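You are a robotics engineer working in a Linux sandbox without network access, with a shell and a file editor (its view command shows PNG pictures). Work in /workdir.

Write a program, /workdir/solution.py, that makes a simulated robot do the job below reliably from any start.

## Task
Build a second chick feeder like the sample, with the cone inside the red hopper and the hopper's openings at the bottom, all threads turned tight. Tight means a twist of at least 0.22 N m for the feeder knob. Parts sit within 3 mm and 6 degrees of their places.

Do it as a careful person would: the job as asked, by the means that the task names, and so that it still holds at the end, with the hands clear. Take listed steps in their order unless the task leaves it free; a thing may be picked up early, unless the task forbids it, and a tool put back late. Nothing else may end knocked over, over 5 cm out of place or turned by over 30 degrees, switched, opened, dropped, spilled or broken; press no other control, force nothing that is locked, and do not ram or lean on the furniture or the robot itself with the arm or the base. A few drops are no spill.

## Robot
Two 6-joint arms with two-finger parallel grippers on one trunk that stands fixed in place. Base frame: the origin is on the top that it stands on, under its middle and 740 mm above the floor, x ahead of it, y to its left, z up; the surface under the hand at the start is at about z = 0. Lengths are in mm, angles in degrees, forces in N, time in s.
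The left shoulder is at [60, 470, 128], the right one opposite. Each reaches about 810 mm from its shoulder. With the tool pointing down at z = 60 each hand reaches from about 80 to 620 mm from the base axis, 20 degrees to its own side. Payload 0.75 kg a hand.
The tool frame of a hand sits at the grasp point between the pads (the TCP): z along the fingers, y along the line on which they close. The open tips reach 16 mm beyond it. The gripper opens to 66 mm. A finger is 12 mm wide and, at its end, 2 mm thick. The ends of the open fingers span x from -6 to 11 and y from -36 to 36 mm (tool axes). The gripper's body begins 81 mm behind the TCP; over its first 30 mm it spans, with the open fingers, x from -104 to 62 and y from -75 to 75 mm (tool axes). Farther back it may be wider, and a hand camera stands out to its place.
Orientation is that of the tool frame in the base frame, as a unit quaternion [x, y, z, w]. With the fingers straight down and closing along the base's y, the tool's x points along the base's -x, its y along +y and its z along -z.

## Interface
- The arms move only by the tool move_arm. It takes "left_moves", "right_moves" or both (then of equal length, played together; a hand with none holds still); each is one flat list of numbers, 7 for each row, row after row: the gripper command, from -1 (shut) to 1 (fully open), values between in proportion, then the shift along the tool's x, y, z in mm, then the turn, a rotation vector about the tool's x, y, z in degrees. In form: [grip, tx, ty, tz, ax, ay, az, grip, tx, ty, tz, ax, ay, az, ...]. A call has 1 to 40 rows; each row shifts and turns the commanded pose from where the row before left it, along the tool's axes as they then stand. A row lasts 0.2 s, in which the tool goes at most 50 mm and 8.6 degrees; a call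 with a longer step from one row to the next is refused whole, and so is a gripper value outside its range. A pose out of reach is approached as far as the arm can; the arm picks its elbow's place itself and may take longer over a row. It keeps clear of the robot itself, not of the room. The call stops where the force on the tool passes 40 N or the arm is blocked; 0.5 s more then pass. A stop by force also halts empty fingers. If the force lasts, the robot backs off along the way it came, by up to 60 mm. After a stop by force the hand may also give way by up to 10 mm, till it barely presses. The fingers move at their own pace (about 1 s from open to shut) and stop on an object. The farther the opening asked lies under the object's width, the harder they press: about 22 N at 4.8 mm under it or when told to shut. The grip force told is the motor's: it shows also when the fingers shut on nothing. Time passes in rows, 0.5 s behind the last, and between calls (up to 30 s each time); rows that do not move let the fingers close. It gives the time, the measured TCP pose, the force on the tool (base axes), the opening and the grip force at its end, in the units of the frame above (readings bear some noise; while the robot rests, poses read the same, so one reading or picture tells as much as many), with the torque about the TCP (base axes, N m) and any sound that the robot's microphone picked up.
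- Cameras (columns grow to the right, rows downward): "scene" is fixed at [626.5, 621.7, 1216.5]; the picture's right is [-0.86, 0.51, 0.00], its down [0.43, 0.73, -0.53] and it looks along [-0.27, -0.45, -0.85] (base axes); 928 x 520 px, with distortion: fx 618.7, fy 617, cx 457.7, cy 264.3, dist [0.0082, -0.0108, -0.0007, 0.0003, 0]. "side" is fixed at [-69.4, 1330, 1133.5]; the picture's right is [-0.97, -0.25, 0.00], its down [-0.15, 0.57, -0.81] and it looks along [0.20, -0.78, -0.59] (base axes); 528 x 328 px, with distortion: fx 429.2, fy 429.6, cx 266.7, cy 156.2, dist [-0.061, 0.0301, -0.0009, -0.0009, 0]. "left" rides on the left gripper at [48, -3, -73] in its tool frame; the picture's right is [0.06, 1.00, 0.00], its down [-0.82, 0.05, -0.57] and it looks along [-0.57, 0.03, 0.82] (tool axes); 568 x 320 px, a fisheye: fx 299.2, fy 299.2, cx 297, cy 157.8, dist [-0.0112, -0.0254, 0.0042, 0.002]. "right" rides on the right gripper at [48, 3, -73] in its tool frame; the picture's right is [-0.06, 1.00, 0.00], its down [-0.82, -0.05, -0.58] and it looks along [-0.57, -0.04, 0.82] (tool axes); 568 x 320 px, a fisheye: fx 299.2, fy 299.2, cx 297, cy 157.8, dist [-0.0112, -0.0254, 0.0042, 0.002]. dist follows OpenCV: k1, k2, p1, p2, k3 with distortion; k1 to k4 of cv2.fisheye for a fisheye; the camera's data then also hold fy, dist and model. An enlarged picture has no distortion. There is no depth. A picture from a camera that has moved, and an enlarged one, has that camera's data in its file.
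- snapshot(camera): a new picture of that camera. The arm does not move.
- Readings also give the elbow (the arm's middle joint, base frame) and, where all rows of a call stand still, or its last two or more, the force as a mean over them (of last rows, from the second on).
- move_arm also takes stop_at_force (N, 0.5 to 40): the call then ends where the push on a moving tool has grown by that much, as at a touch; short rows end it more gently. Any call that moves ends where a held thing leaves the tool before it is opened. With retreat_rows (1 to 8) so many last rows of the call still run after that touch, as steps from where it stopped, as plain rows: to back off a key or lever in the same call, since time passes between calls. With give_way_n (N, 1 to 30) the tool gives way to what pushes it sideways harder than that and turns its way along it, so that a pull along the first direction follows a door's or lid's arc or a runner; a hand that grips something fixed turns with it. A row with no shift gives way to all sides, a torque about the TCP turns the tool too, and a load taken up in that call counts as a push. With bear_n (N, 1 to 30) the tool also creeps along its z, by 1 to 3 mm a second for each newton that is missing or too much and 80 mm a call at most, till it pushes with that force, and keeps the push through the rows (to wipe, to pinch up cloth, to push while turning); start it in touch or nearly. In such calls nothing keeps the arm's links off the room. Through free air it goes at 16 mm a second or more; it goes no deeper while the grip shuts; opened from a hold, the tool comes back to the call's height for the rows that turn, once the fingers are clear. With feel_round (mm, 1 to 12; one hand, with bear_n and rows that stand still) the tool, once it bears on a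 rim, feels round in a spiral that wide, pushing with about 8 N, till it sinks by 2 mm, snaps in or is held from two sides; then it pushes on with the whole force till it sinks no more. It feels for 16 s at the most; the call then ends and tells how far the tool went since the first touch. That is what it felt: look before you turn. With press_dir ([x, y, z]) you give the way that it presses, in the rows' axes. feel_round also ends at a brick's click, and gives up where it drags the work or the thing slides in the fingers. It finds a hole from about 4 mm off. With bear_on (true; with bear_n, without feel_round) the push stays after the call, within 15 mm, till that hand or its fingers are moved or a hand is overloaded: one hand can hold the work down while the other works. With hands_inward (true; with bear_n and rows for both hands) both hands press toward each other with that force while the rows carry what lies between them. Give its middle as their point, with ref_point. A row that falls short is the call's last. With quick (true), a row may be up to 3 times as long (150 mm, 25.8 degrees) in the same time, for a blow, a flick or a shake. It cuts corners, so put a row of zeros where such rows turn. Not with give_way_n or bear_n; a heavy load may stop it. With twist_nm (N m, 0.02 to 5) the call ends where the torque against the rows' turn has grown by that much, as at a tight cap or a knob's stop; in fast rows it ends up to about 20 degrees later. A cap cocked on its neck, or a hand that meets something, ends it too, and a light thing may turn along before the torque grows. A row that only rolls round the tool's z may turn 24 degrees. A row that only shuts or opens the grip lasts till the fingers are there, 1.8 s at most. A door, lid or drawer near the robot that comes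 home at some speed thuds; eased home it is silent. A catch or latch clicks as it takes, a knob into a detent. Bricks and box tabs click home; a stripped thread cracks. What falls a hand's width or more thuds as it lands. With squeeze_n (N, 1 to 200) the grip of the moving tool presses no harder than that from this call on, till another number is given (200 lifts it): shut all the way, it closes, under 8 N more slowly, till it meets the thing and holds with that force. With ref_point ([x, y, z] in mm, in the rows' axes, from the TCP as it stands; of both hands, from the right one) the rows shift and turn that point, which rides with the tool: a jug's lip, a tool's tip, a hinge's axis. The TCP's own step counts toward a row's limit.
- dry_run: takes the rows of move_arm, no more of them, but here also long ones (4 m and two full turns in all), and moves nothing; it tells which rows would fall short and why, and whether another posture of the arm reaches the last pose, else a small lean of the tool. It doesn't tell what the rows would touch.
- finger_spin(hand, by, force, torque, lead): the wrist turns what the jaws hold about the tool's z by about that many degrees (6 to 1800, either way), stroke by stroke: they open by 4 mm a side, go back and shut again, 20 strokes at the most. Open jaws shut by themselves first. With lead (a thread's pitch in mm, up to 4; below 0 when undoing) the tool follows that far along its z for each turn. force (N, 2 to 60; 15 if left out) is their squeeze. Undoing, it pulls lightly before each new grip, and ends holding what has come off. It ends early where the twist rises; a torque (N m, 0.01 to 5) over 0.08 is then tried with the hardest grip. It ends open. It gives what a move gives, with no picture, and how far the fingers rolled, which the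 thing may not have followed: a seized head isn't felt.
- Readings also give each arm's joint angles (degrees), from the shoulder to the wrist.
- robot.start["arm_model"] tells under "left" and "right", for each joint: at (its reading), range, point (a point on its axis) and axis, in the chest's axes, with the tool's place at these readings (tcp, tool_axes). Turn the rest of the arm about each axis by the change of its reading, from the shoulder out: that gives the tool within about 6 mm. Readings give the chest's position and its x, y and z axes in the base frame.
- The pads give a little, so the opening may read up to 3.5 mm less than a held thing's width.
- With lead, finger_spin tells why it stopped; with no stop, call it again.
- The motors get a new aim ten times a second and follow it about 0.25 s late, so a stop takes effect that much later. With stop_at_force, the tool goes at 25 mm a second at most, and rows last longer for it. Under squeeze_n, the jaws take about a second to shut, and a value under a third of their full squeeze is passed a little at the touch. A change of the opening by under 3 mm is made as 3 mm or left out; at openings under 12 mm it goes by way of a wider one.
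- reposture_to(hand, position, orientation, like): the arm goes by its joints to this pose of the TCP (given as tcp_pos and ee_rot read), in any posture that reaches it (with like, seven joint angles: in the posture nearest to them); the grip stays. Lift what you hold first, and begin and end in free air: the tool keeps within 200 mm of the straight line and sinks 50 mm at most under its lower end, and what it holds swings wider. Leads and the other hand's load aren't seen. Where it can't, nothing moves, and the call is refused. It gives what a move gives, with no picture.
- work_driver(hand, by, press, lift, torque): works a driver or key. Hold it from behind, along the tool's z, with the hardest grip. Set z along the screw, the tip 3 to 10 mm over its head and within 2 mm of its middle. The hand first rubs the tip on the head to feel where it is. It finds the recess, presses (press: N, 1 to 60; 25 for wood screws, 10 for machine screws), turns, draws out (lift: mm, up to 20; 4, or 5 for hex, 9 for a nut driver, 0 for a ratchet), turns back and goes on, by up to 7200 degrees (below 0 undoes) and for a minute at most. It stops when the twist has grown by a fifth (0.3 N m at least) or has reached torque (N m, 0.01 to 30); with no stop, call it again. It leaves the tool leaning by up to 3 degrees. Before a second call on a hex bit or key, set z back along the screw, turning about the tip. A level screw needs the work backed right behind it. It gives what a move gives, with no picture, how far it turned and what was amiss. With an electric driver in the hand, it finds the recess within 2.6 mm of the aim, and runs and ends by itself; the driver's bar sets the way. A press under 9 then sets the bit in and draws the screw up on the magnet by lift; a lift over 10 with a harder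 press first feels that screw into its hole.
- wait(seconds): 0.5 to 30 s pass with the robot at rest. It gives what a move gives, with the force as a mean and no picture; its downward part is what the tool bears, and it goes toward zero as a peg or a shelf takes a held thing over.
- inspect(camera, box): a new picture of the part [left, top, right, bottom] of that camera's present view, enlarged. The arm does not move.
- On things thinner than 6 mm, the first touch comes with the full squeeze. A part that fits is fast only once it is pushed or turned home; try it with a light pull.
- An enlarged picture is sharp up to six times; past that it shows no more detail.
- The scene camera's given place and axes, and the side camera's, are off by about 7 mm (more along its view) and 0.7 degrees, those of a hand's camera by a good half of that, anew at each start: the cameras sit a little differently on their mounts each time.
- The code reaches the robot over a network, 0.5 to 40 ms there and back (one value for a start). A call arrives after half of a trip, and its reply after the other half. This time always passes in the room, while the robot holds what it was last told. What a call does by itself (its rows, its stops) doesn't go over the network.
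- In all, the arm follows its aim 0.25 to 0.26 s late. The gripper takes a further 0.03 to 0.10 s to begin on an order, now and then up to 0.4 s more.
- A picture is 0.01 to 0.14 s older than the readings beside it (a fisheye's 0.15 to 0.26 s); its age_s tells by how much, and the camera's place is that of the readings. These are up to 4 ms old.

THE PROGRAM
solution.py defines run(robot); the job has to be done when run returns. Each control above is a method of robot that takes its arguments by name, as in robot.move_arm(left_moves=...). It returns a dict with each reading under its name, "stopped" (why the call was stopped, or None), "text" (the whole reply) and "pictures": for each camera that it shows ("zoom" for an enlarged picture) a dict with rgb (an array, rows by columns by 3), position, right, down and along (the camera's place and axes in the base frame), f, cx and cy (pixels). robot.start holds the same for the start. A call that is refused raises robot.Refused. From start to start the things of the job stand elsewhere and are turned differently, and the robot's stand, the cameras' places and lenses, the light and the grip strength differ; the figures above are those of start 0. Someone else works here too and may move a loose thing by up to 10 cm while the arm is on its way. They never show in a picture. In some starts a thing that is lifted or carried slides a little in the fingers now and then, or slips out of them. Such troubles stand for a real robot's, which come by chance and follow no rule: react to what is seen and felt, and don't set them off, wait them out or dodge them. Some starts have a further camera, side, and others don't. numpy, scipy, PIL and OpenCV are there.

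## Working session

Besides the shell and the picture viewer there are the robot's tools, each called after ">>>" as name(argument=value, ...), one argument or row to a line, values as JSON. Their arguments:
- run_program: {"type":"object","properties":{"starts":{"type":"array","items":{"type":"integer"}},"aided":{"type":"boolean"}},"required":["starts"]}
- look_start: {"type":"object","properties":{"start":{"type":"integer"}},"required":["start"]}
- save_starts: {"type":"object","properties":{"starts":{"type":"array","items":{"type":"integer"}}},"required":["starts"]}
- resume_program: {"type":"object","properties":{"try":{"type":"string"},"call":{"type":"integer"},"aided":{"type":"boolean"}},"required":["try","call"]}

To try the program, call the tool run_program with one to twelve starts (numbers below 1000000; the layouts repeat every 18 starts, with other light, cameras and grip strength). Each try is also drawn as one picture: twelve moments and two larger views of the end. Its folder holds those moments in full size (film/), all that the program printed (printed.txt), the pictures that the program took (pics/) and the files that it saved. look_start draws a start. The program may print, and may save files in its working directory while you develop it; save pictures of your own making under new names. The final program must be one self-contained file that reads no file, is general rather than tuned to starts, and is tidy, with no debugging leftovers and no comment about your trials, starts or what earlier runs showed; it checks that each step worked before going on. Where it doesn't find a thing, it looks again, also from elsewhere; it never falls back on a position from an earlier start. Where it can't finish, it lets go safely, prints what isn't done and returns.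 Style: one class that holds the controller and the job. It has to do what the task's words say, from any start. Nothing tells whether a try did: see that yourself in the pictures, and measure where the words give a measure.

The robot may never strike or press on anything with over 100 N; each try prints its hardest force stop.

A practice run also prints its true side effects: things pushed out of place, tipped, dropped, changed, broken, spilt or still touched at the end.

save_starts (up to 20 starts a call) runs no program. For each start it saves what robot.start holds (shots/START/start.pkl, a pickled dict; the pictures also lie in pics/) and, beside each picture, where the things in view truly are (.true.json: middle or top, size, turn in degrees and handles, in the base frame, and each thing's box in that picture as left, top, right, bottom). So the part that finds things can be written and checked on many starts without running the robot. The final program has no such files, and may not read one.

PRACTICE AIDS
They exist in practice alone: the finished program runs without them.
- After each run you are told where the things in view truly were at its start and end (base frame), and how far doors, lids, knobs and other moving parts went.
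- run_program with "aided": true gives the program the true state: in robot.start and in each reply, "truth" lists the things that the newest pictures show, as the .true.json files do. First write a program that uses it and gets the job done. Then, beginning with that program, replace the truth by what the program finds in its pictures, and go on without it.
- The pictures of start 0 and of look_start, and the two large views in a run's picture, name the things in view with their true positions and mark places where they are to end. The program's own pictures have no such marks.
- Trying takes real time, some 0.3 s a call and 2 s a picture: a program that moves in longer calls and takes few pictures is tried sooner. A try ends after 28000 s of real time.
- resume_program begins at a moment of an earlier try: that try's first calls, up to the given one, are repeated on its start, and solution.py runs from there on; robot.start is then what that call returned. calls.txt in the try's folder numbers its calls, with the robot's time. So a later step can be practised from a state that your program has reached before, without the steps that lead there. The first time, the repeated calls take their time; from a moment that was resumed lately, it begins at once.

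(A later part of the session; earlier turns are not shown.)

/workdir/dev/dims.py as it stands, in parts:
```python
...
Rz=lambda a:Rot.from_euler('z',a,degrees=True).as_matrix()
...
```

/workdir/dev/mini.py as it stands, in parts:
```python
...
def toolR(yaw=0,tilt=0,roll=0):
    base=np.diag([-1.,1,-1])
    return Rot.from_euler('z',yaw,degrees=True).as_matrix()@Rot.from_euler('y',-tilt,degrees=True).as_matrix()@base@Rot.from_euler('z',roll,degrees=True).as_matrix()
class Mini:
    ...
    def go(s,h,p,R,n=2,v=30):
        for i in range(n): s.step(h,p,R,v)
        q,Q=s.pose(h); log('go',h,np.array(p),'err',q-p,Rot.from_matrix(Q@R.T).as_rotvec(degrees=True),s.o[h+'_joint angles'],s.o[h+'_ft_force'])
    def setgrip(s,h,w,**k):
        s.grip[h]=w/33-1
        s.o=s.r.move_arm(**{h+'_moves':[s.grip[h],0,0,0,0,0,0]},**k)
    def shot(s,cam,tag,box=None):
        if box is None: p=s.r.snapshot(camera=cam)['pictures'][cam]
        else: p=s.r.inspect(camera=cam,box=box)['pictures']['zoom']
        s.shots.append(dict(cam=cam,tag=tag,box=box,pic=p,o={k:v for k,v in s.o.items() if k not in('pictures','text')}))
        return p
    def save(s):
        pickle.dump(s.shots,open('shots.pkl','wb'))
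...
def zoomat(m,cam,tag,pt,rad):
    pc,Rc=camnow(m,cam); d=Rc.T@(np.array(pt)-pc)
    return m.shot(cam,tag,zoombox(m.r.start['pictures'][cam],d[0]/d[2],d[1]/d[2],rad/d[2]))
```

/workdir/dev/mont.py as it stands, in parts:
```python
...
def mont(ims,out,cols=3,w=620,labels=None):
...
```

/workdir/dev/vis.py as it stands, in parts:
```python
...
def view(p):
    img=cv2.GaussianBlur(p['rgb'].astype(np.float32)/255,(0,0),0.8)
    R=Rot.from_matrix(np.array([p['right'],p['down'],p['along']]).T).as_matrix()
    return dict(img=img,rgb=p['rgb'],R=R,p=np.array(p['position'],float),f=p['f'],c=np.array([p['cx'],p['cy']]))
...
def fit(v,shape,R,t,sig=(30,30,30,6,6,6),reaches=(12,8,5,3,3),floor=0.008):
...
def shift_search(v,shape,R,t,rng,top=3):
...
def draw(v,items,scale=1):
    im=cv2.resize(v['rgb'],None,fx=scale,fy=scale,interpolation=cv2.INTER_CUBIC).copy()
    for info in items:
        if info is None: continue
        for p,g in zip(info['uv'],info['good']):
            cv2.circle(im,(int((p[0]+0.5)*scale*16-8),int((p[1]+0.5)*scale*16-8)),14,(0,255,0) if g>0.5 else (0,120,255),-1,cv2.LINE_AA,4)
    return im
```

View /workdir/v/m.png

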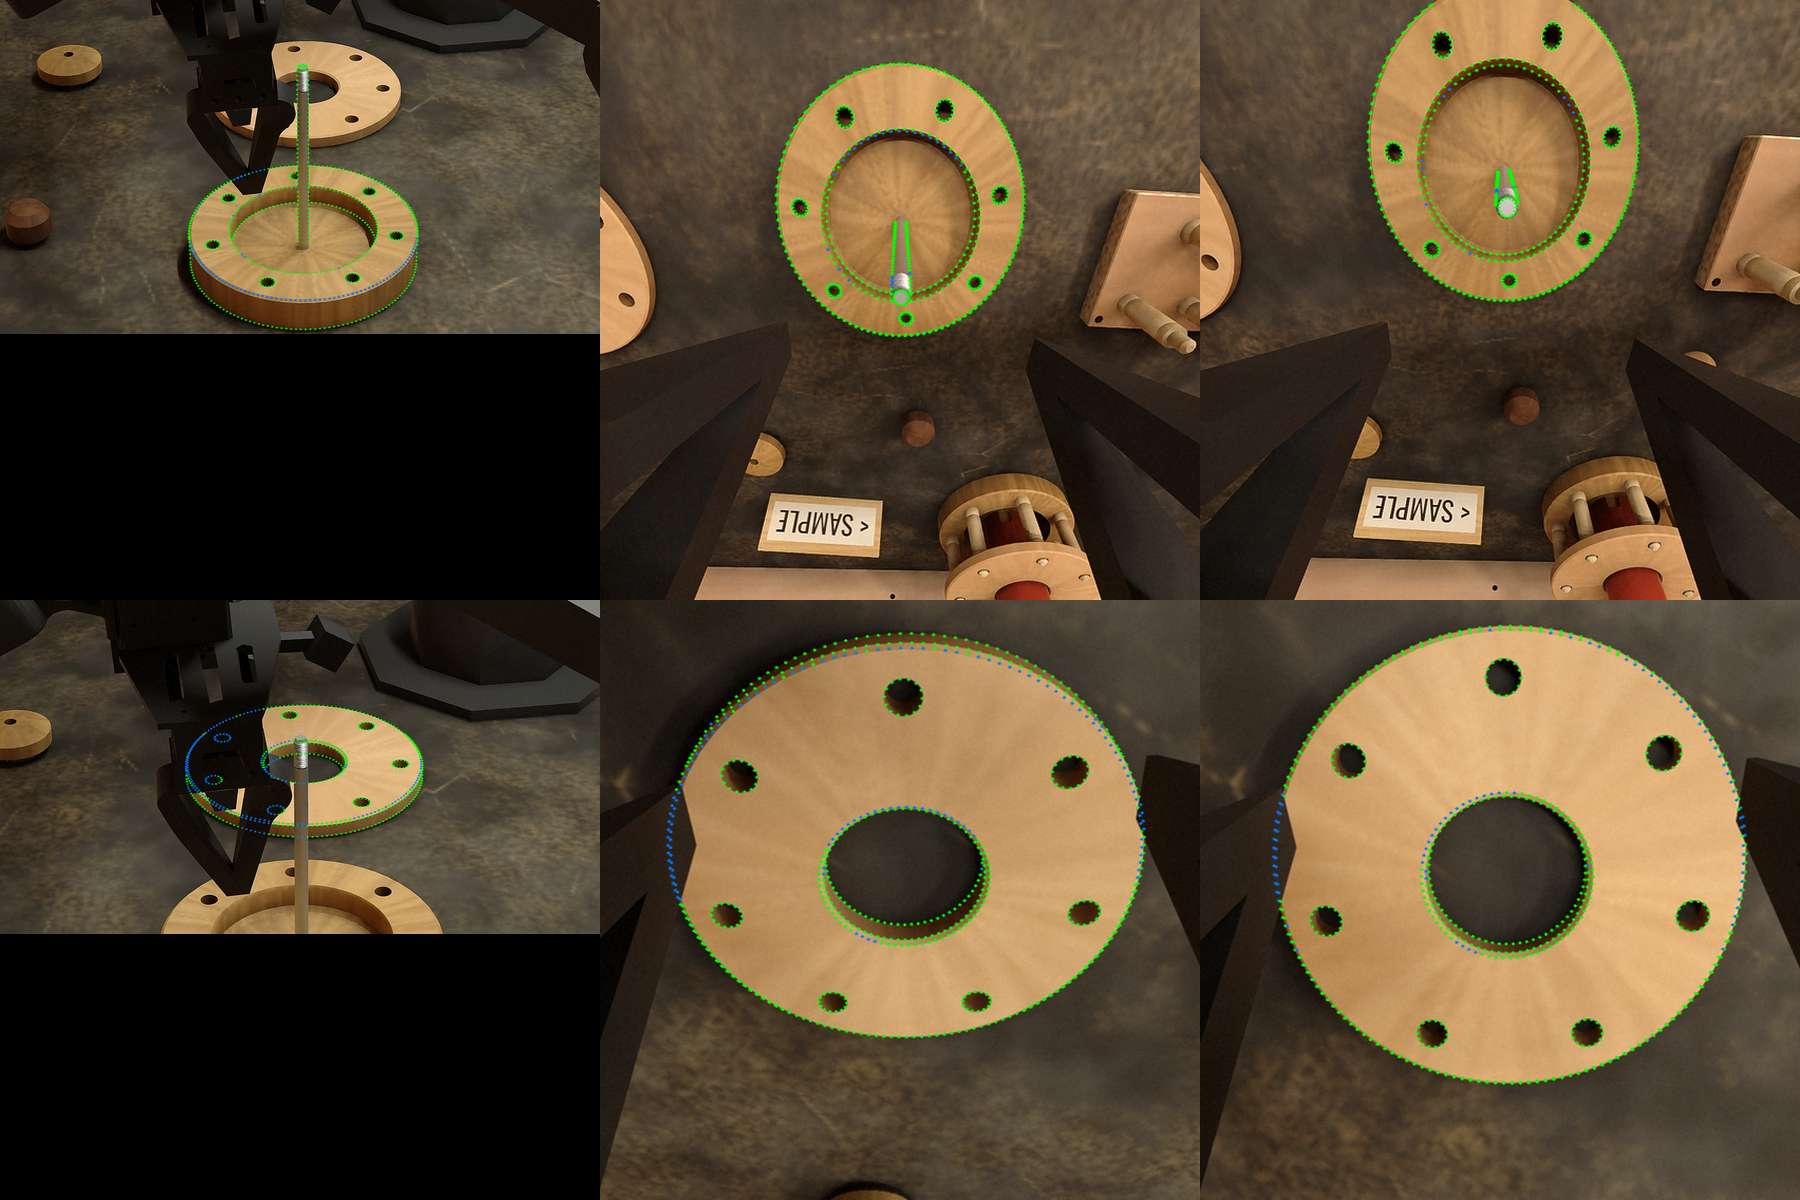

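```bash
cd /workdir; python3 dev/d2.py
```

```text
dish {'c': '2.00±0.04', 'h': '27.43±0.09', 'ri': '54.83±0.06', 'rf': '53.92±0.21', 'fl': '12.42±0.22', 'rr': '3.99±0.04', 'top': '164.49±0.20', 'R': '69.03±0.08', 'rh': '5.10±0.05'}
   0.96 dt [ -2.88 -12.23  -6.01] rot [-0.17 -0.2  -0.06]
   0.78 dt [ 3.74 -6.64  7.98] rot [-1.   -0.04  0.56]
ring {'c': '1.26±0.05', 'h': '11.18±0.10', 'ri': '29.42±0.03', 'ci': '1.49±0.04', 'R': '69.03±0.04', 'rh': '5.85±0.03'}
   0.64 dt [-3.16 -9.56 -4.08] rot [-0.17 -0.21 -0.51]
   0.85 dt [-6.34 -2.94 -7.21] rot [-0.74  2.63 -0.58]
   0.84 dt [-8.38 -2.94 -2.8 ] rot [-0.52  2.56 -0.52]
lid {'rh': '4.49±0.03', 'z1': '6.94±0.04', 'z2': '17.00±0.03'}
   0.99 dt [ -3.66 -14.09  -5.91] rot [-0.16 -0.21 -0.  ]
   0.9 dt [ 2.13  4.22 -5.46] rot [ 0.78  2.39 -0.02]
   0.99 dt [-1.63 -1.9  -4.56] rot [-0.47  2.66  0.  ]
knob {'z1': '7.67±0.06', 'z2': '24.00±0.02', 'rt': '12.00±0.02', 'r0': '12.05±0.19'}
   0.76 dt [ -2.23 -12.64  -7.99] rot [-0.15 -0.3  -0.  ]
   0.74 dt [-0.05  0.18 -5.94] rot [0.1  2.56 0.03]
cone {'rh': '4.53±0.04', 'z0': '4.99±0.25', 'rn': '9.02±0.04', 'z1': '30.01±0.16', 'c': '1.00±0.04'}
   0.94 dt [ 3.62 -2.61  2.51] rot [-0.42 -0.5   0.  ]
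   0.92 dt [ 1.92 -5.89 -0.59] rot [-0.81 -0.47 -0.  ]
tube {'ri': '24.78±0.06', 'c': '0.04±0.03'}
   0.9 dt [ -1.35 -14.54  -7.64] rot [-0.47 -0.21  0.  ]
   0.91 dt [4.29 0.55 3.65] rot [-0.32 -0.6  -0.  ]
bar {'r0': '2.57±0.06', 'rt': '5.01±0.03', 'c': '2.50±0.07', 't': '15.94±0.06', 'g': '23.20±0.09', 'gw': '1.00±1.00'}
   0.78 dt [ 2.74 -4.31  4.06] rot [-0.86 -0.23 -0.01]
   0.71 dt [ 1.29 -3.37  3.24] rot [-0.24  0.37 -0.01]
   0.85 dt [ -1.16 -14.03 -13.34] rot [ 1.48 -0.56 -0.  ]
   0.74 dt [ -1.42 -14.06 -13.07] rot [ 1.77 -0.52 -0.  ]
```

View /workdir/v/m.png

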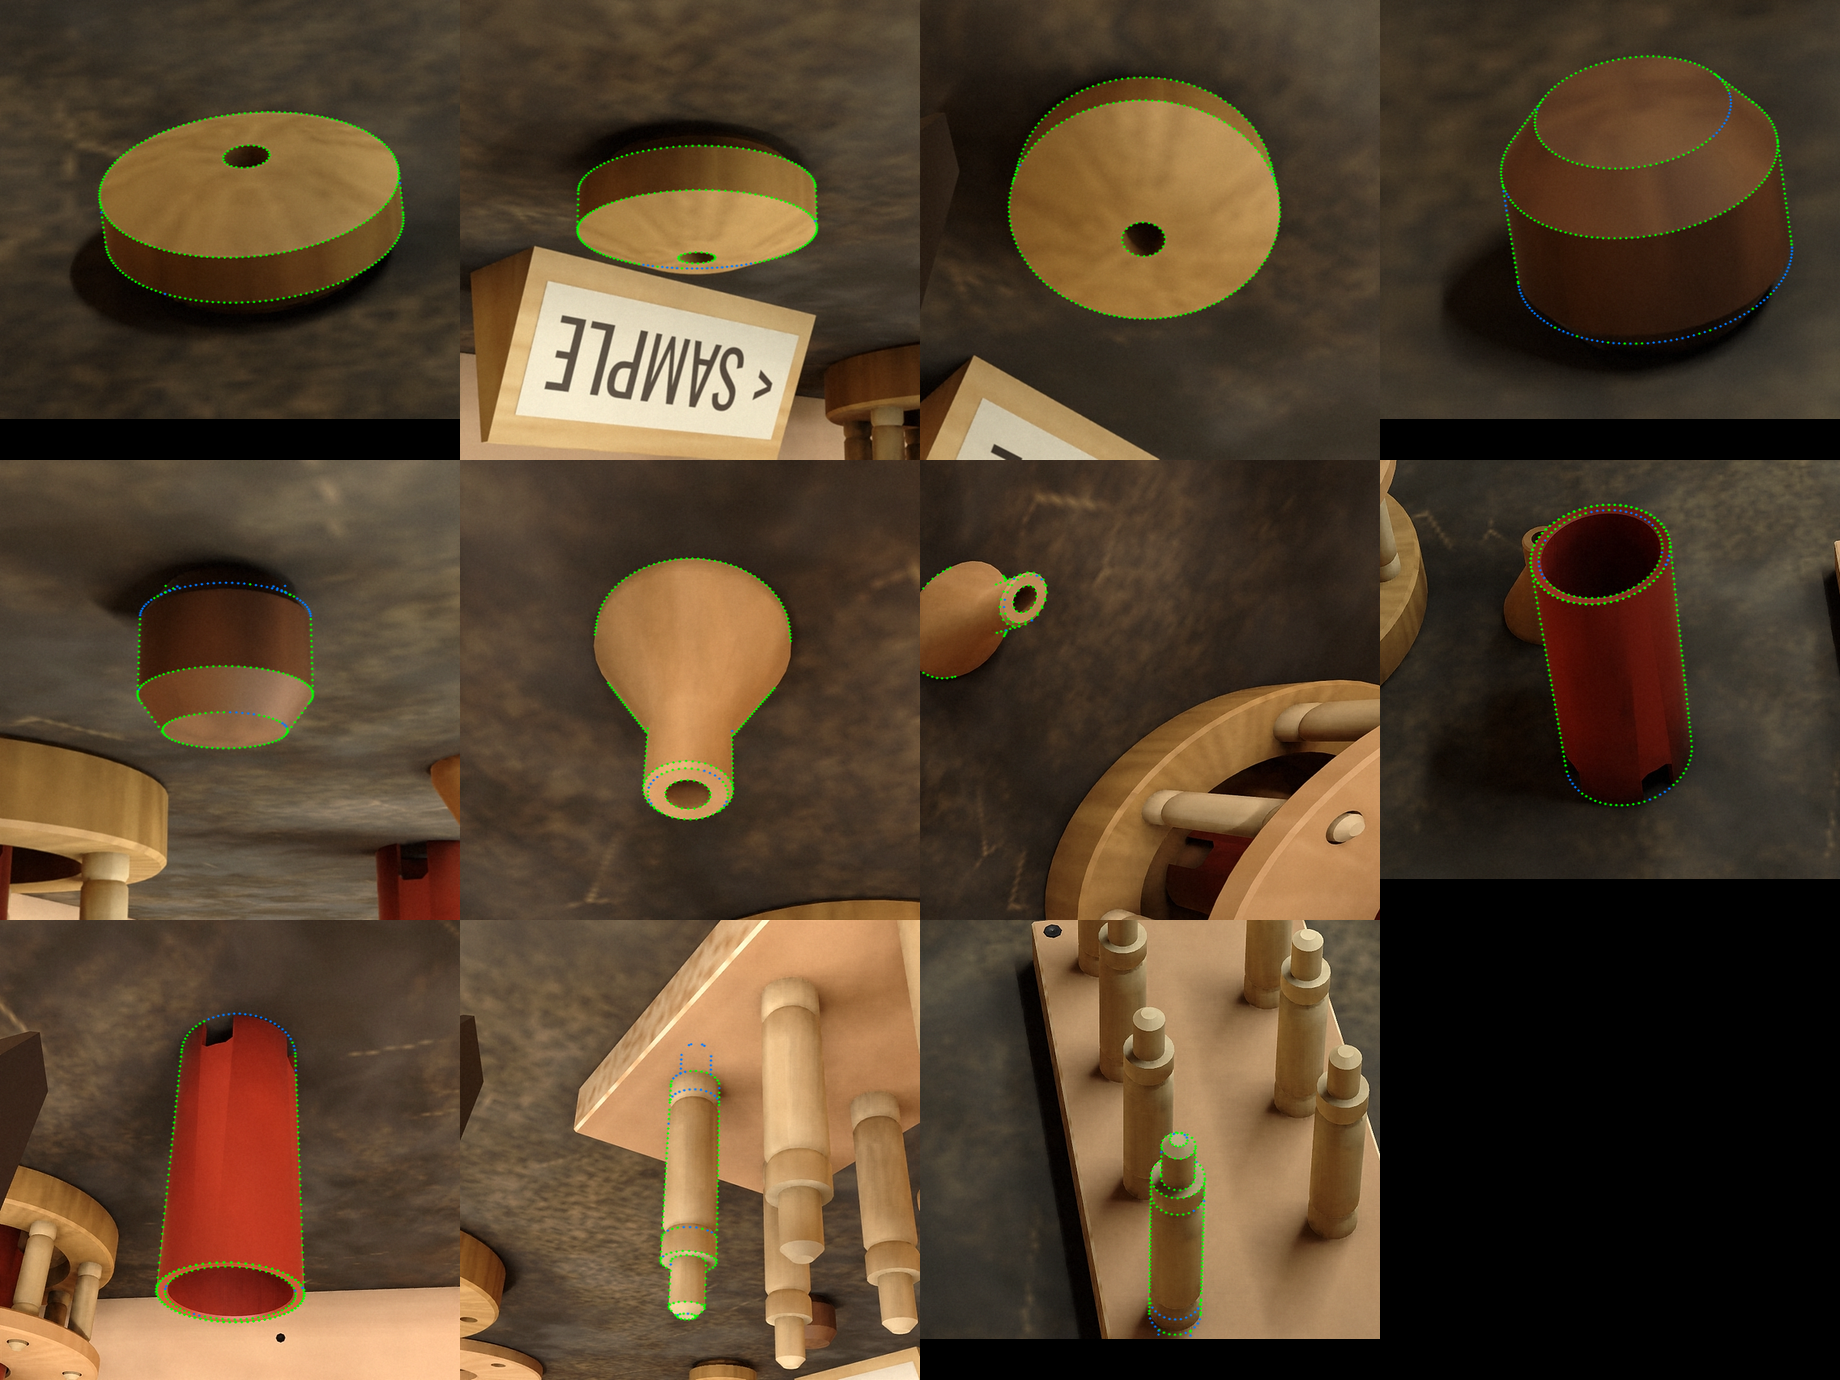

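```bash
cd /workdir; cat > dev/e3.py <<'E'
def run(robot):
    m=Mini(robot); rng=np.random.default_rng(1)
    def dish():
        for t in m.o.get('truth',[]):
            if t['name']=='feeder dish': m.D=t
        return np.array(m.D['centre'])*[1,1,0]
    m.go('right',[300,-350,280],toolR(0)); m.go('left',[300,350,280],toolR(0))
    for h,sg in(('left',1),('right',-1)):
        base=-70*sg
        def at(d,yaw,tilt,n=1):
            D=dish(); m.go(h,D+d,toolR(yaw,tilt),n); D=dish()
            zoomat(m,h,(dict(m.D),),D+[0,0,40],120)
        for i in range(9): at(np.array([-15,45*sg,205])+rng.uniform(-12,12,3)*[1,1,.5],base,0,2 if i==0 else 1)
        for yaw in(-100,-50,50,100): at([0,10*sg,205],base+yaw,0)
        at([-40,130*sg,205],base,20); at([60,140*sg,205],base-40*sg,15); at([-20,170*sg,130],base,30); at([-15,45*sg,300],base,0); at([60,40*sg,215],base-30*sg,-10);at([-15,45*sg,205],base,0)
        m.go(h,[300,350*sg,280],toolR(0))
    m.save(); pickle.dump({k:v for k,v in robot.start.items()},open('start.pkl','wb'))
E
cat dev/mini.py dev/e3.py > solution.py
```

```text
(no output)
```

>>> run_program(
  starts=[14,16,22],
  aided=true,
)

```text
start 14: the program ran to its end; ended at 83 s after 86 calls; force stops 0; side effects: none; picture: runs/007_start14/film.png
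truly, at the start (base frame, mm): feeder dish middle [217.0, 8.0, 83.0], turned -17.0 degrees; guard bar middle [313.0, 425.0, 51.0], turned -90.0 degrees; guard bar middle [313.0, 375.0, 51.0], turned -90.0 degrees; guard bar middle [313.0, 325.0, 51.0], turned -90.0 degrees; guard bar middle [313.0, 275.0, 51.0], turned -90.0 degrees; guard bar middle [257.0, 400.0, 51.0], turned -90.0 degrees; guard bar middle [257.0, 350.0, 51.0], turned -90.0 degrees; guard bar middle [257.0, 300.0, 51.0], turned -90.0 degrees; spreader cone middle [427.0, 229.0, 24.0], turned -145.0 degrees; guard ring middle [466.0, -274.0, 6.0], turned 72.0 degrees; hopper tube middle [436.0, 404.0, 63.0], turned 108.0 degrees; hopper lid middle [227.0, -180.0, 12.0], turned 116.0 degrees; feeder knob middle [456.0, -46.0, 16.0], turned -166.0 degrees; sample feeder middle [620.0, 240.0, 91.0], turned -80.0 degrees; sample sign middle [610.0, 10.0, 30.0], turned -94.0 degrees
truly, at the end (base frame, mm): feeder dish middle [217.0, 8.0, 83.0], turned -17.0 degrees; guard bar middle [313.0, 425.0, 51.0], turned -90.0 degrees; guard bar middle [313.0, 375.0, 51.0], turned -90.0 degrees; guard bar middle [313.0, 325.0, 51.0], turned -90.0 degrees; guard bar middle [313.0, 275.0, 51.0], turned -90.0 degrees; guard bar middle [257.0, 400.0, 51.0], turned -90.0 degrees; guard bar middle [257.0, 350.0, 51.0], turned -90.0 degrees; guard bar middle [257.0, 300.0, 51.0], turned -90.0 degrees; spreader cone middle [427.0, 229.0, 24.0], turned -145.0 degrees; guard ring middle [466.0, -274.0, 6.0], turned 72.0 degrees; hopper tube middle [436.0, 404.0, 63.0], turned 108.0 degrees; hopper lid middle [227.0, -180.0, 12.0], turned 116.0 degrees; feeder knob middle [456.0, -46.0, 16.0], turned -166.0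 degrees; sample feeder middle [620.0, 240.0, 91.0], turned -80.0 degrees

start 16: the program ran to its end; ended at 87 s after 86 calls; force stops 0; side effects: none; picture: runs/007_start16/film.png
truly, at the start (base frame, mm): feeder dish middle [169.0, -4.0, 83.0], turned 92.0 degrees; guard bar middle [313.0, 325.0, 51.0], turned -90.0 degrees; guard bar middle [313.0, 275.0, 51.0], turned -90.0 degrees; guard bar middle [313.0, 225.0, 51.0], turned -90.0 degrees; guard bar middle [313.0, 175.0, 51.0], turned -90.0 degrees; guard bar middle [257.0, 300.0, 51.0], turned -90.0 degrees; guard bar middle [257.0, 250.0, 51.0], turned -90.0 degrees; guard bar middle [257.0, 200.0, 51.0], turned -90.0 degrees; spreader cone middle [429.0, 199.0, 24.0], turned 152.0 degrees; guard ring middle [180.0, -264.0, 6.0], turned -131.0 degrees; hopper tube middle [415.0, 300.0, 63.0], turned 178.0 degrees; hopper lid middle [453.0, -250.0, 12.0], turned -12.0 degrees; feeder knob middle [534.0, -71.0, 16.0], turned 26.0 degrees; sample feeder middle [620.0, 140.0, 91.0], turned -80.0 degrees; sample sign middle [610.0, -90.0, 30.0], turned -94.0 degrees
truly, at the end (base frame, mm): feeder dish middle [169.0, -4.0, 83.0], turned 92.0 degrees; guard bar middle [313.0, 325.0, 51.0], turned -90.0 degrees; guard bar middle [313.0, 275.0, 51.0], turned -90.0 degrees; guard bar middle [313.0, 225.0, 51.0], turned -90.0 degrees; guard bar middle [313.0, 175.0, 51.0], turned -90.0 degrees; guard bar middle [257.0, 300.0, 51.0], turned -90.0 degrees; guard bar middle [257.0, 250.0, 51.0], turned -90.0 degrees; guard bar middle [257.0, 200.0, 51.0], turned -90.0 degrees; spreader cone middle [429.0, 199.0, 24.0], turned 152.0 degrees; guard ring middle [180.0, -264.0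, 6.0], turned -131.0 degrees; hopper tube middle [415.0, 300.0, 63.0], turned 178.0 degrees; hopper lid middle [453.0, -250.0, 12.0], turned -12.0 degrees; feeder knob middle [534.0, -71.0, 16.0], turned 26.0 degrees; sample feeder middle [620.0, 140.0, 91.0], turned -80.0 degrees

start 22: the program ran to its end; ended at 84 s after 86 calls; force stops 0; side effects: none; picture: runs/007_start22/film.png
truly, at the start (base frame, mm): feeder dish middle [213.0, -11.0, 83.0], turned -45.0 degrees; guard bar middle [263.0, 325.0, 51.0], turned -90.0 degrees; guard bar middle [263.0, 275.0, 51.0], turned -90.0 degrees; guard bar middle [263.0, 225.0, 51.0], turned -90.0 degrees; guard bar middle [263.0, 175.0, 51.0], turned -90.0 degrees; guard bar middle [207.0, 300.0, 51.0], turned -90.0 degrees; guard bar middle [207.0, 250.0, 51.0], turned -90.0 degrees; guard bar middle [207.0, 200.0, 51.0], turned -90.0 degrees; spreader cone middle [372.0, 177.0, 24.0], turned 70.0 degrees; guard ring middle [254.0, -295.0, 6.0], turned -90.0 degrees; hopper tube middle [421.0, 333.0, 63.0], turned 12.0 degrees; hopper lid middle [456.0, -158.0, 12.0], turned 166.0 degrees; feeder knob middle [409.0, 15.0, 16.0], turned -31.0 degrees; sample sign middle [560.0, -90.0, 30.0], turned -94.0 degrees; sample feeder middle [570.0, 140.0, 91.0], turned -80.0 degrees
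truly, at the end (base frame, mm): feeder dish middle [213.0, -11.0, 83.0], turned -45.0 degrees; guard bar middle [263.0, 325.0, 51.0], turned -90.0 degrees; guard bar middle [263.0, 275.0, 51.0], turned -90.0 degrees; guard bar middle [263.0, 225.0, 51.0], turned -90.0 degrees; guard bar middle [263.0, 175.0, 51.0], turned -90.0 degrees; guard bar middle [207.0, 300.0, 51.0], turned -90.0 degrees; guard bar middle [207.0, 250.0, 51.0], turned -90.0 degrees; guard bar middle [207.0, 200.0, 51.0], turned -90.0 degrees; spreader cone middle [372.0, 177.0, 24.0], turned 70.0 degrees; guard ring middle [254.0, -295.0, 6.0], turned -90.0 degrees; hopper tube middle [421.0, 333.0, 63.0], turned 12.0 degrees; hopper lid middle [456.0, -158.0, 12.0], turned 166.0 degrees; feeder knob middle [409.0, 15.0, 16.0], turned -31.0 degrees; sample feeder middle [570.0, 140.0, 91.0], turned -80.0 degrees
```

```bash
cd /workdir; cat > dev/d3.py <<'E'
from dims import *
import glob
p=dict(c0=2,c=2,h=27.7,ri=55,rf=54,fl=12.4,rr=4,top=164.7,ct=1,R=69,rh=5.1)
sh=dish(p); allo={}
for run in sorted(glob.glob('runs/*/'))[-3:]:
    S=pickle.load(open(run+'shots.pkl','rb')); print(run); out=[]
    for k,s in enumerate(S):
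        D=s['tag'][0]; t0=np.array(D['centre'])*[1,1,0]; R0=Rz(D['yaw']); v=view(s['pic'])
        R,t,sc,info=max((fit(v,sh,R0,tt) for _,tt in shift_search(v,sh,R0,t0,80,3)),key=lambda x:x[2])
        R,t,sc,info=fit(v,sh,R,t,reaches=(4,3))
        h=s['cam']; tcp=np.array(s['o'][h+'_tcp_pos']); E=R0@R.T; dp=t0+E@(tcp-t)-tcp
        out.append(dict(h=h,o=s['o'],R=R,t=t,R0=R0,t0=t0,vR=v['R'],vp=v['p']))
        if run==sorted(glob.glob('runs/*/'))[-3] or k%19 in(0,1,9,12,15): print(h[0],k,f'{sc:.2f}',t0[:2],'tcp',tcp,'dp',dp,'E',Rot.from_matrix(E).as_rotvec(degrees=True))
    allo[run]=out
pickle.dump(allo,open('v/cal.pkl','wb'))
E
python3 dev/d3.py
```

```text
runs/007_start14/
l 0 0.57 [217.   8.] tcp [202.2  64.4 200.4] dp [ 0.82 10.28  0.7 ] E [2.74 1.99 0.93]
l 1 0.90 [217.   8.] tcp [210.1  48.3 204.2] dp [ 0.37 13.81  3.08] E [2.33 2.08 1.02]
l 2 0.48 [217.   8.] tcp [210.6  50.  205.9] dp [-2.87  6.26  2.91] E [3.86 0.98 1.13]
l 3 0.90 [217.   8.] tcp [192.5  56.8 199.7] dp [ 1.2  13.13  3.76] E [2.32 2.05 1.07]
l 4 0.60 [217.   8.] tcp [197.5  59.6 202.6] dp [ 1.57 10.2   0.07] E [2.79 1.97 0.18]
l 5 0.90 [217.   8.] tcp [199.8  47.6 210.9] dp [ 1.41 14.    2.81] E [2.29 2.11 1.12]
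l 6 0.59 [217.   8.] tcp [195.8  46.3 210.3] dp [ 2.91 11.33 -0.28] E [2.36 2.04 0.38]
l 7 0.89 [217.   8.] tcp [195.4  50.4 207.8] dp [ 1.17 13.18  3.51] E [2.24 2.01 1.05]
l 8 0.60 [217.   8.] tcp [214.6  59.2 202.4] dp [ 1.41 10.13  0.51] E [2.4  2.19 0.84]
l 9 0.91 [217.   8.] tcp [216.7  21.3 208.4] dp [10.01 12.68  3.15] E [2.54 2.16 1.02]
l 10 0.51 [217.   8.] tcp [215.4  17.  204.7] dp [-1.25 15.78  0.02] E [1.82 0.28 1.04]
l 11 0.61 [217.   8.] tcp [215.5  16.5 205. ] dp [-1.41  9.37  0.21] E [2.05 1.34 0.9 ]
l 12 0.86 [217.   8.] tcp [217.8  16.2 203.3] dp [1.75 4.77 3.01] E [2.39 1.84 0.97]
l 13 0.88 [217.   8.] tcp [176.8 139.3 205. ] dp [ 0.85 13.05 -2.26] E [2.6  2.29 1.59]
l 14 0.95 [217.   8.] tcp [275.3 151.6 205.6] dp [ 1.78 13.26  1.24] E [1.45 2.91 0.6 ]
l 15 0.77 [217.   8.] tcp [200.2 176.4 129.7] dp [-0.94 11.87 -3.28] E [1.8  2.99 1.01]
l 16 0.41 [217.   8.] tcp [201.9  53.9 300.2] dp [-10.41  16.36  -6.76] E [ 1.11 -0.33  1.03]
l 17 0.74 [217.   8.] tcp [276.1  45.5 216.2] dp [ 1.06 14.1   5.21] E [1.96 1.81 1.86]
l 18 0.59 [217.   8.] tcp [204.2  52.4 198.4] dp [ 2.5  10.47  0.96] E [2.44 2.09 0.31]
r 19 0.90 [217.   8.] tcp [196.6 -44.6 210.6] dp [ 1.52  0.63 -8.61] E [-0.53  0.21  1.21]
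r 20 0.90 [217.   8.] tcp [203.2 -45.3 210.3] dp [ 1.6   0.99 -8.27] E [-0.55  0.23  1.2 ]
r 21 0.60 [217.   8.] tcp [208.1 -35.3 205.8] dp [ 1.18  0.3  -4.66] E [-1.    0.33  1.06]
r 22 0.60 [217.   8.] tcp [192.3 -32.8 197.7] dp [ 1.27  0.58 -4.64] E [-1.07  0.53  1.04]
r 23 0.89 [217.   8.] tcp [191.  -35.3 206.2] dp [ 1.56  0.63 -9.41] E [-0.61  0.22  1.22]
r 24 0.90 [217.   8.] tcp [204.7 -41.1 212.8] dp [ 1.73  1.19 -8.66] E [-0.51  0.21  1.19]
r 25 0.90 [217.   8.] tcp [202.6 -40.  212.6] dp [ 1.64  1.08 -8.86] E [-0.54  0.23  1.21]
r 26 0.60 [217.   8.] tcp [192.4 -31.8 209.5] dp [ 0.03 -1.37 -5.67] E [-0.48  0.25  1.07]
r 27 0.61 [217.   8.] tcp [207.9 -38.7 205.5] dp [ 0.68 -1.53 -5.79] E [-0.44  0.21  0.94]
r 28 0.31 [217.   8.] tcp [219.4  -5.3 208. ] dp [ 1.33 -1.99 -1.96] E [-0.92  0.32 -0.02]
r 29 0.58 [217.   8.] tcp [216.2  -2.  207.1] dp [ 3.28 -0.5  -6.31] E [-0.85  0.14  0.78]
r 30 0.86 [217.   8.] tcp [216.5  -0.7 203.7] dp [-0.82 -0.46 -8.55] E [-0.58  0.52  1.11]
r 31 0.88 [217.   8.] tcp [216.6  -1.  202.2] dp [-1.33 -2.89 -8.39] E [-0.79  0.66  1.21]
r 32 0.94 [217.   8.] tcp [ 178.9 -122.9  203.7] dp [ 2.43  3.21 -7.77] E [-0.67 -0.03  1.09]
r 33 0.96 [217.   8.] tcp [ 274.5 -135.   206.3] dp [-1.82  2.56 -7.18] E [-0.12  0.42  0.99]
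r 34 0.84 [217.   8.] tcp [ 199.4 -159.4  129.9] dp [ 2.68  4.57 -6.83] E [-0.67 -0.04  1.  ]
r 35 0.56 [217.   8.] tcp [200.5 -39.4 301.1] dp [ 0.28 -0.8  -4.71] E [-0.45  0.15  1.07]
r 36 0.82 [217.   8.] tcp [275.6 -29.8 216.9] dp [ 0.16 -0.41 -8.42] E [-0.52  0.77  1.16]
r 37 0.63 [217.   8.] tcp [205.9 -35.6 195.8] dp [ 0.65 -1.58 -5.77] E [-0.44  0.24  1.  ]
runs/007_start16/
l 0 0.63 [169.  -4.] tcp [152.9  52.6 200.5] dp [ 0.01 10.65  4.08] E [ 1.25 -0.52 -2.04]
l 1 0.61 [169.  -4.] tcp [165.6  36.8 203.8] dp [0.18 9.86 4.71] E [ 1.73 -0.41 -1.81]
l 9 0.36 [169.  -4.] tcp [171.1   9.4 211.5] dp [ 7.62  3.02 -4.99] E [ 2.29 -2.53 -1.63]
l 12 0.88 [169.  -4.] tcp [168.3   4.9 201.5] dp [-6.22 -1.94  6.83] E [ 1.39 -0.72 -2.5 ]
l 15 0.38 [169.  -4.] tcp [149.2 164.1 129.5] dp [ 5.31  9.09 -6.  ] E [ 0.85 -0.61 -2.87]
r 19 0.62 [169.  -4.] tcp [149.5 -57.5 210.6] dp [ 3.82 -5.47 -0.46] E [-0.76  0.05 -2.49]
r 20 0.62 [169.  -4.] tcp [151.9 -56.4 209.9] dp [ 3.46 -5.4  -0.19] E [-0.83  0.08 -2.47]
r 28 0.88 [169.  -4.] tcp [167.5 -17.1 213.7] dp [ 0.98 -1.65  3.5 ] E [-1.03 -0.31 -2.63]
r 31 0.66 [169.  -4.] tcp [168.9 -13.8 203.9] dp [ 7.14 -5.16  0.27] E [-1.04  0.33 -2.71]
r 34 0.85 [169.  -4.] tcp [ 151.5 -172.3  129.7] dp [ 1.73 -7.97 -1.97] E [-0.12  1.63 -2.13]
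runs/007_start22/
l 0 0.89 [213. -11.] tcp [197.6  43.8 200.4] dp [2.32 3.5  2.29] E [ 1.  -0.7 -0.1]
l 1 0.90 [213. -11.] tcp [209.4  30.3 204.1] dp [2.15 4.12 2.04] E [ 0.86 -0.36 -0.19]
l 9 0.86 [213. -11.] tcp [211.9   0.5 214.9] dp [ 1.73 -0.54  1.81] E [ 0.41 -0.02 -0.07]
l 12 0.83 [213. -11.] tcp [214.5  -1.2 201.8] dp [-1.87  3.93  2.16] E [ 1.18  0.14 -0.23]
l 15 0.78 [213. -11.] tcp [194.4 157.4 128.6] dp [1.17 5.02 1.07] E [ 0.98 -0.18  0.13]
r 19 0.65 [213. -11.] tcp [191.3 -64.2 210.6] dp [ 0.99 10.23 -2.54] E [ 1.56 -0.92  1.46]
r 20 0.59 [213. -11.] tcp [198.5 -64.8 207.8] dp [ 4.44  9.07 -1.95] E [ 1.65 -0.12  1.94]
r 28 0.87 [213. -11.] tcp [212.4 -25.3 213.1] dp [-2.77  8.34 -4.7 ] E [ 1.22 -1.99  1.03]
r 31 0.89 [213. -11.] tcp [212.6 -20.2 205.1] dp [-6.89  9.6  -4.41] E [ 1.55 -2.02  0.98]
r 34 0.44 [213. -11.] tcp [ 196.4 -178.9  129.6] dp [-3.82 10.63 11.3 ] E [0.06 0.1  0.16]
```

```bash
cd /workdir; cat >> dev/vis.py <<'E'
def solve(v,shape,R,t,rng=80,sig=(30,30,30,6,6,6),tries=8,seed=0):
    rs=np.random.default_rng(seed)
    starts=[tt for _,tt in shift_search(v,shape,R,t,rng,2)] if rng else [t]
    best=max((fit(v,shape,R,tt,sig,(24,16,10,6,4,3)) for tt in starts),key=lambda x:x[2])
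    mid=np.array([0,0,shape['mid']]); fails=0
    while fails<tries and best[3] is not None:
        Rb,tb,sc,info=best
        x=np.linalg.cholesky(np.linalg.inv(info['H']))@rs.normal(size=6)*np.sqrt(len(info['uv']))*rs.uniform(0.5,2)
        R1=Rot.from_rotvec(x[3:]).as_matrix()@Rb; t1=Rb@mid+tb+x[:3]-R1@mid
        c=fit(v,shape,R1,t1,sig,(8,5,3,3))
        fails=0 if c[2]>sc+0.02 else fails+1
        if c[2]>sc: best=c
    return best
E
python3 - <<'E'
s=open('/workdir/dev/d3.py').read()
s=s.replace("""R,t,sc,info=max((fit(v,sh,R0,tt) for _,tt in shift_search(v,sh,R0,t0,80,3)),key=lambda x:x[2])
        R,t,sc,info=fit(v,sh,R,t,reaches=(4,3))""","R,t,sc,info=solve(v,sh,R0,t0); scs.append(sc); ims.append(draw(v,[info]))")
s=s.replace("allo={}","allo={}; scs=[]; ims=[]").replace("sorted(glob.glob('runs/*/'))[-3:]","sorted(glob.glob('runs/007*/'))").replace("if run==sorted(glob.glob('runs/*/'))[-3] or k%19 in(0,1,9,12,15):","if 0:").replace("vp=v['p'])","vp=v['p'],sc=sc)")
s+="\nprint(np.array(scs)); mont([ims[i] for i in np.argsort(scs)[:3]],'v/m.png',3,568)\n"
open('/workdir/dev/d3.py','w').write(s)
E
time python3 dev/d3.py
```

```text
runs/007_start14/
runs/007_start16/
runs/007_start22/
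[0.91 0.9  0.9  0.9  0.9  0.9  0.9  0.9  0.91 0.91 0.89 0.86 0.86 0.88 0.95 0.77 0.89 0.83 0.89 0.9  0.91 0.91 0.9  0.89 0.9  0.9  0.89 0.9  0.87 0.85 0.86 0.88 0.94 0.96 0.84 0.86 0.82 0.91 0.92
 0.92 0.92 0.91 0.92 0.92 0.91 0.91 0.93 0.92 0.91 0.89 0.89 0.93 0.95 0.82 0.91 0.84 0.92 0.93 0.93 0.92 0.91 0.92 0.93 0.93 0.91 0.91 0.88 0.86 0.9  0.91 0.96 0.97 0.85 0.86 0.83 0.9  0.89 0.9
 0.9  0.87 0.89 0.89 0.89 0.87 0.87 0.86 0.84 0.82 0.83 0.91 0.94 0.78 0.83 0.8  0.89 0.92 0.93 0.93 0.92 0.91 0.92 0.93 0.91 0.93 0.9  0.86 0.87 0.9  0.95 0.97 0.91 0.88 0.85 0.92]
real	0m24.293s
user	0m24.287s
sys	0m0.200s
```

View /workdir/v/m.png

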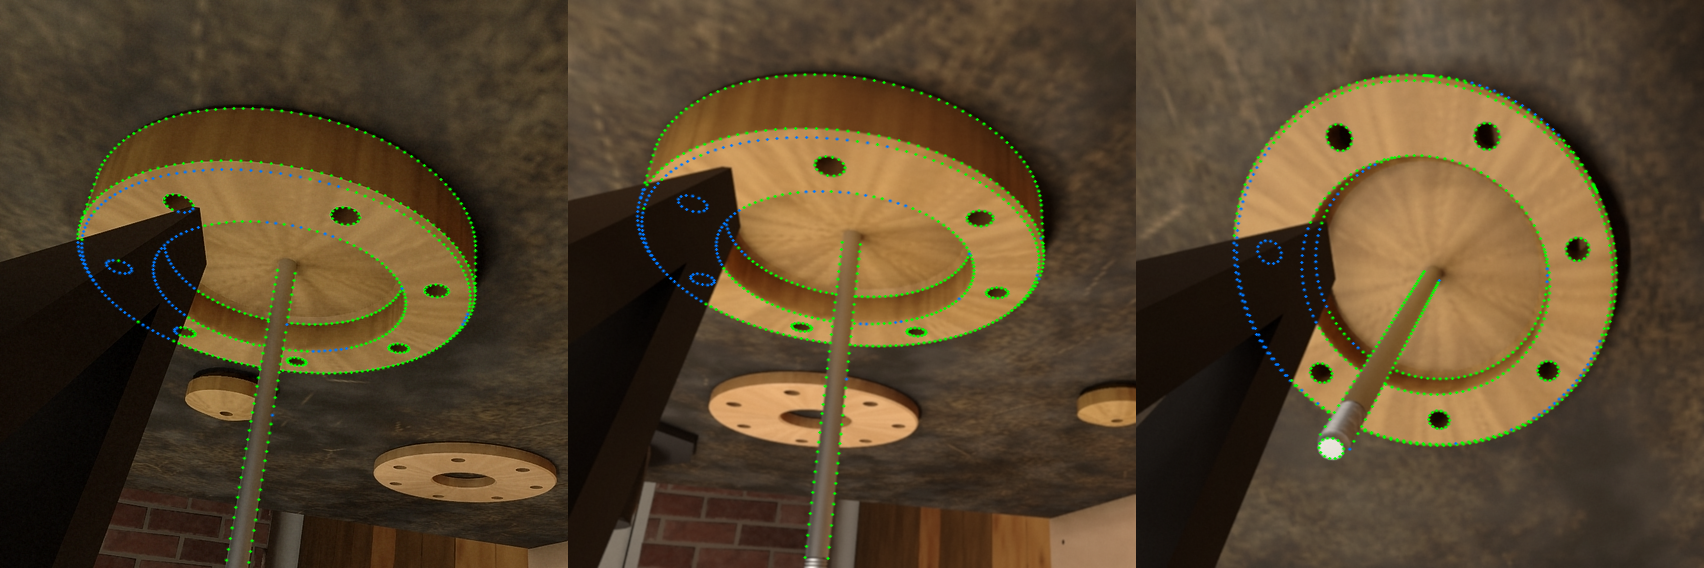

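```bash
cd /workdir; cat > dev/d4.py <<'E'
from dims import *
from scipy.optimize import least_squares
A=pickle.load(open('v/cal.pkl','rb'))
IDX=[0,1,3,4,5,6]
def chain(model,q):
    R=np.eye(3); t=np.zeros(3); ax=[];pt=[]
    for k in IDX:
        a=R@np.array(model['axis'][k]); a/=np.linalg.norm(a); p=R@np.array(model['point'][k])+t; ax.append(a); pt.append(p+[0,0,128])
        Q=Rot.from_rotvec(a*(q[k]-model['at'][k]),degrees=True).as_matrix(); R=Q@R; t=Q@(t-p)+p
    return np.array(ax),np.array(pt),R@np.array(model['tcp'])+t+[0,0,128]
for run,obs in A.items():
    st=pickle.load(open(run+'start.pkl','rb'))
    for h in('left','right'):
        O=[o for o in obs if o['h']==h]; M=st['arm_model'][h]
        for o in O:
            o['ax'],o['pt'],fk=chain(M,o['o'][h+'_joint angles']); o['tcp']=np.array(o['o'][h+'_tcp_pos']); o['Rt']=Rot.from_quat(o['o'][h+'_ee_rot']).as_matrix()
            pt=o['pt']; coms=[(pt[1]+pt[2])/2,pt[3],pt[5]]; ms=[0.9,0.8,0.9]; first=[1,2,4]
            o['tau']=np.array([sum(np.cross(c-pt[j],[0,0,-9.8*m])@o['ax'][j]/1000 for c,m,f in zip(coms,ms,first) if f>=j) for j in range(6)])
        def res(x,mode):
            out=[]
            for o in O:
                dq=np.radians(x[:6]+ (x[12:18]*o['tau'] if mode>=1 else 0)); R=np.eye(3); t=np.zeros(3)
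                for a,p,d in zip(o['ax'],o['pt'],dq):
                    Q=Rot.from_rotvec(a*d).as_matrix(); t=R@(p-Q@p)+t; R=R@Q
                Qc=Rot.from_rotvec(o['Rt']@x[9:12],degrees=True).as_matrix(); tc=o['vp']+o['Rt']@x[6:9]-Qc@o['vp']
                Rw=R@Qc@o['R']; tw=R@(Qc@(o['t']+o['R']@[0,0,28])+tc)+t
                out.append(np.r_[tw-o['t0']-[0,0,28]-(x[18:21] if mode>=2 else 0),Rot.from_matrix(Rw@o['R0'].T).as_rotvec(degrees=True)-[0,0,x[21]]])
            return np.array(out)
        pri=np.array([2]*6+[3]*3+[.4]*3+[.3]*6+[3]*3+[.3])
        for mode in(0,1,2):
            r=least_squares(lambda x:np.r_[(res(x,mode)/([.3]*3+[.1]*3)).ravel(),x/pri],np.zeros(22)); x=r.x; e=res(x,mode)
            print(run[-8:],h[0],mode,'rms',np.sqrt((e**2).mean(0)),'small',e[:9].std(0)[:3], *(['\n    dq',x[:6],'cam',x[6:12],'k',x[12:18],x[18:]] if mode==2 else []))
        if '14' in run and h=='left': print(e)
E
python3 dev/d4.py
```

```text
start14/ l 0 rms [0.54 0.5  0.67 0.13 0.09 0.19] small [0.4  0.44 0.24]
start14/ l 1 rms [0.56 0.42 0.46 0.1  0.07 0.19] small [0.4  0.43 0.23]
start14/ l 2 rms [0.56 0.38 0.46 0.1  0.07 0.19] small [0.4  0.44 0.23] 
    dq [-0.77  0.42 -1.44  1.1   3.09  0.79] cam [ 5.4  -2.14 -3.4   0.1  -0.06 -0.01] k [-0.   -0.01  0.23  0.26  0.15  0.  ] [-5.26 -0.37  0.69  0.42]
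[[ 0.56 -0.82  0.06 -0.06 -0.08  0.05]
 [ 0.44 -0.52  0.13 -0.01  0.01  0.07]
 [-0.02 -0.08  0.03  0.06 -0.04  0.04]
 [ 0.07  0.39 -0.21  0.07 -0.06  0.08]
 [ 1.   -0.34  0.46 -0.26  0.12  0.34]
 [-0.25 -0.34  0.26  0.07 -0.07 -0.02]
 [-0.25  0.24 -0.25  0.06  0.01  0.03]
 [-0.15  0.64 -0.16  0.14  0.    0.04]
 [ 0.19  0.11 -0.17  0.05 -0.04  0.  ]
 [ 0.01 -0.15 -0.34 -0.03 -0.08  0.02]
 [-0.13 -0.06 -0.26  0.03 -0.08  0.03]
 [-0.03 -0.04 -0.4  -0.    0.    0.09]
 [-0.23 -0.13 -0.16 -0.03  0.03  0.05]
 [-1.62 -0.35  0.86 -0.23  0.08 -0.35]
 [-0.6   0.01  0.24  0.07  0.14 -0.14]
 [ 0.94  0.34 -0.93  0.11 -0.09  0.05]
 [ 0.37  0.07  1.05 -0.02 -0.05  0.05]
 [-0.45  0.73  0.37 -0.05 -0.02 -0.59]
 [ 0.09  0.3  -0.58  0.08 -0.01  0.19]]
start14/ r 0 rms [0.21 0.28 0.35 0.07 0.06 0.08] small [0.24 0.18 0.3 ]
start14/ r 1 rms [0.22 0.24 0.29 0.06 0.06 0.07] small [0.24 0.18 0.3 ]
start14/ r 2 rms [0.23 0.22 0.29 0.06 0.06 0.07] small [0.24 0.18 0.3 ] 
    dq [-0.06  0.56 -0.07  0.12  0.58 -0.97] cam [-2.4   1.3   7.48  0.04 -0.33 -0.08] k [ 0.   -0.03  0.01 -0.21 -0.21  0.  ] [-2.13  0.66 -1.34 -0.19]
start16/ l 0 rms [0.25 0.4  0.34 0.09 0.12 0.12] small [0.16 0.48 0.26]
start16/ l 1 rms [0.22 0.38 0.29 0.08 0.11 0.12] small [0.15 0.48 0.26]
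start16/ l 2 rms [0.19 0.38 0.29 0.08 0.11 0.11] small [0.15 0.49 0.26] 
    dq [-0.08  0.65 -0.46 -0.75  0.55 -2.42] cam [10.99 -0.62 -6.4  -0.06 -0.16  0.1 ] k [-0.   -0.05  0.14  0.04 -0.21 -0.  ] [-0.91 -1.49 -3.69  0.1 ]
start16/ r 0 rms [0.32 0.22 0.36 0.13 0.13 0.09] small [0.23 0.11 0.21]
start16/ r 1 rms [0.29 0.2  0.19 0.12 0.14 0.09] small [0.23 0.11 0.21]
start16/ r 2 rms [0.3  0.19 0.19 0.11 0.14 0.09] small [0.23 0.11 0.21] 
    dq [ 0.08 -0.03  0.32 -0.4   0.92  2.99] cam [ 4.24 -0.18 -2.77 -0.31 -0.18  0.09] k [-0.   -0.03 -0.03  0.34 -0.24  0.  ] [-3.67  0.24  0.46 -0.3 ]
start22/ l 0 rms [0.32 0.34 0.36 0.11 0.11 0.11] small [0.39 0.42 0.3 ]
start22/ l 1 rms [0.31 0.34 0.32 0.1  0.1  0.1 ] small [0.39 0.42 0.3 ]
start22/ l 2 rms [0.32 0.33 0.32 0.1  0.1  0.1 ] small [0.39 0.43 0.31] 
    dq [-0.13  0.71  0.98 -0.15  0.42 -0.4 ] cam [ 0.99  1.74 -3.46 -0.48 -0.06 -0.03] k [ 0.   -0.03 -0.25 -0.17 -0.03 -0.  ] [ 0.81 -0.89 -1.92 -0.05]
start22/ r 0 rms [0.35 0.33 0.51 0.03 0.07 0.04] small [0.17 0.17 0.29]
start22/ r 1 rms [0.28 0.25 0.28 0.04 0.04 0.05] small [0.17 0.17 0.27]
start22/ r 2 rms [0.26 0.2  0.29 0.03 0.05 0.05] small [0.16 0.18 0.27] 
    dq [ 1.16  0.32 -0.3  -1.55 -1.88 -0.18] cam [-1.82 -0.22  3.91  0.02 -0.07 -0.01] k [ 0.    0.   -0.06  0.31 -0.05 -0.  ] [3.96 0.65 0.8  0.27]
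```

```bash
cd /workdir; cat > dev/e4.py <<'E'
def run(robot):
    m=Mini(robot)
    def dish():
        for t in m.o.get('truth',[]):
            if t['name']=='feeder dish': m.D=t
        return np.array(m.D['centre'])*[1,1,0]
    m.go('right',[300,-350,280],toolR(0)); m.go('left',[300,350,280],toolR(0))
    for h,sg in(('left',1),('right',-1)):
        base=-70*sg
        def at(d,yaw,tilt,n=1):
            D=dish(); m.go(h,D+d,toolR(yaw,tilt),n); robot.wait(seconds=0.5); D=dish()
            zoomat(m,h,(dict(m.D),),D+[0,0,40],120)
        for yaw in(-130,-60,0,60,130): at([0,10*sg,205],base+yaw,0)
        at([-40,130*sg,205],base,20); at([60,140*sg,205],base-40*sg,15); at([-20,170*sg,130],base,30); at([-15,45*sg,300],base,0); at([60,40*sg,215],base-30*sg,-10)
        D=dish(); m.go(h,D+[-20,90*sg,190],toolR(base,0))
        for w in(66,40,16,0):
            m.setgrip(h,w); m.o=robot.wait(seconds=0.5); m.shot(h,'finger',[120,140,474,150])
        m.setgrip(h,66)
        m.go(h,[300,350*sg,280],toolR(0))
    m.save(); pickle.dump({k:v for k,v in robot.start.items()},open('start.pkl','wb'))
E
cat dev/mini.py dev/e4.py > solution.py
```

```text
(no output)
```

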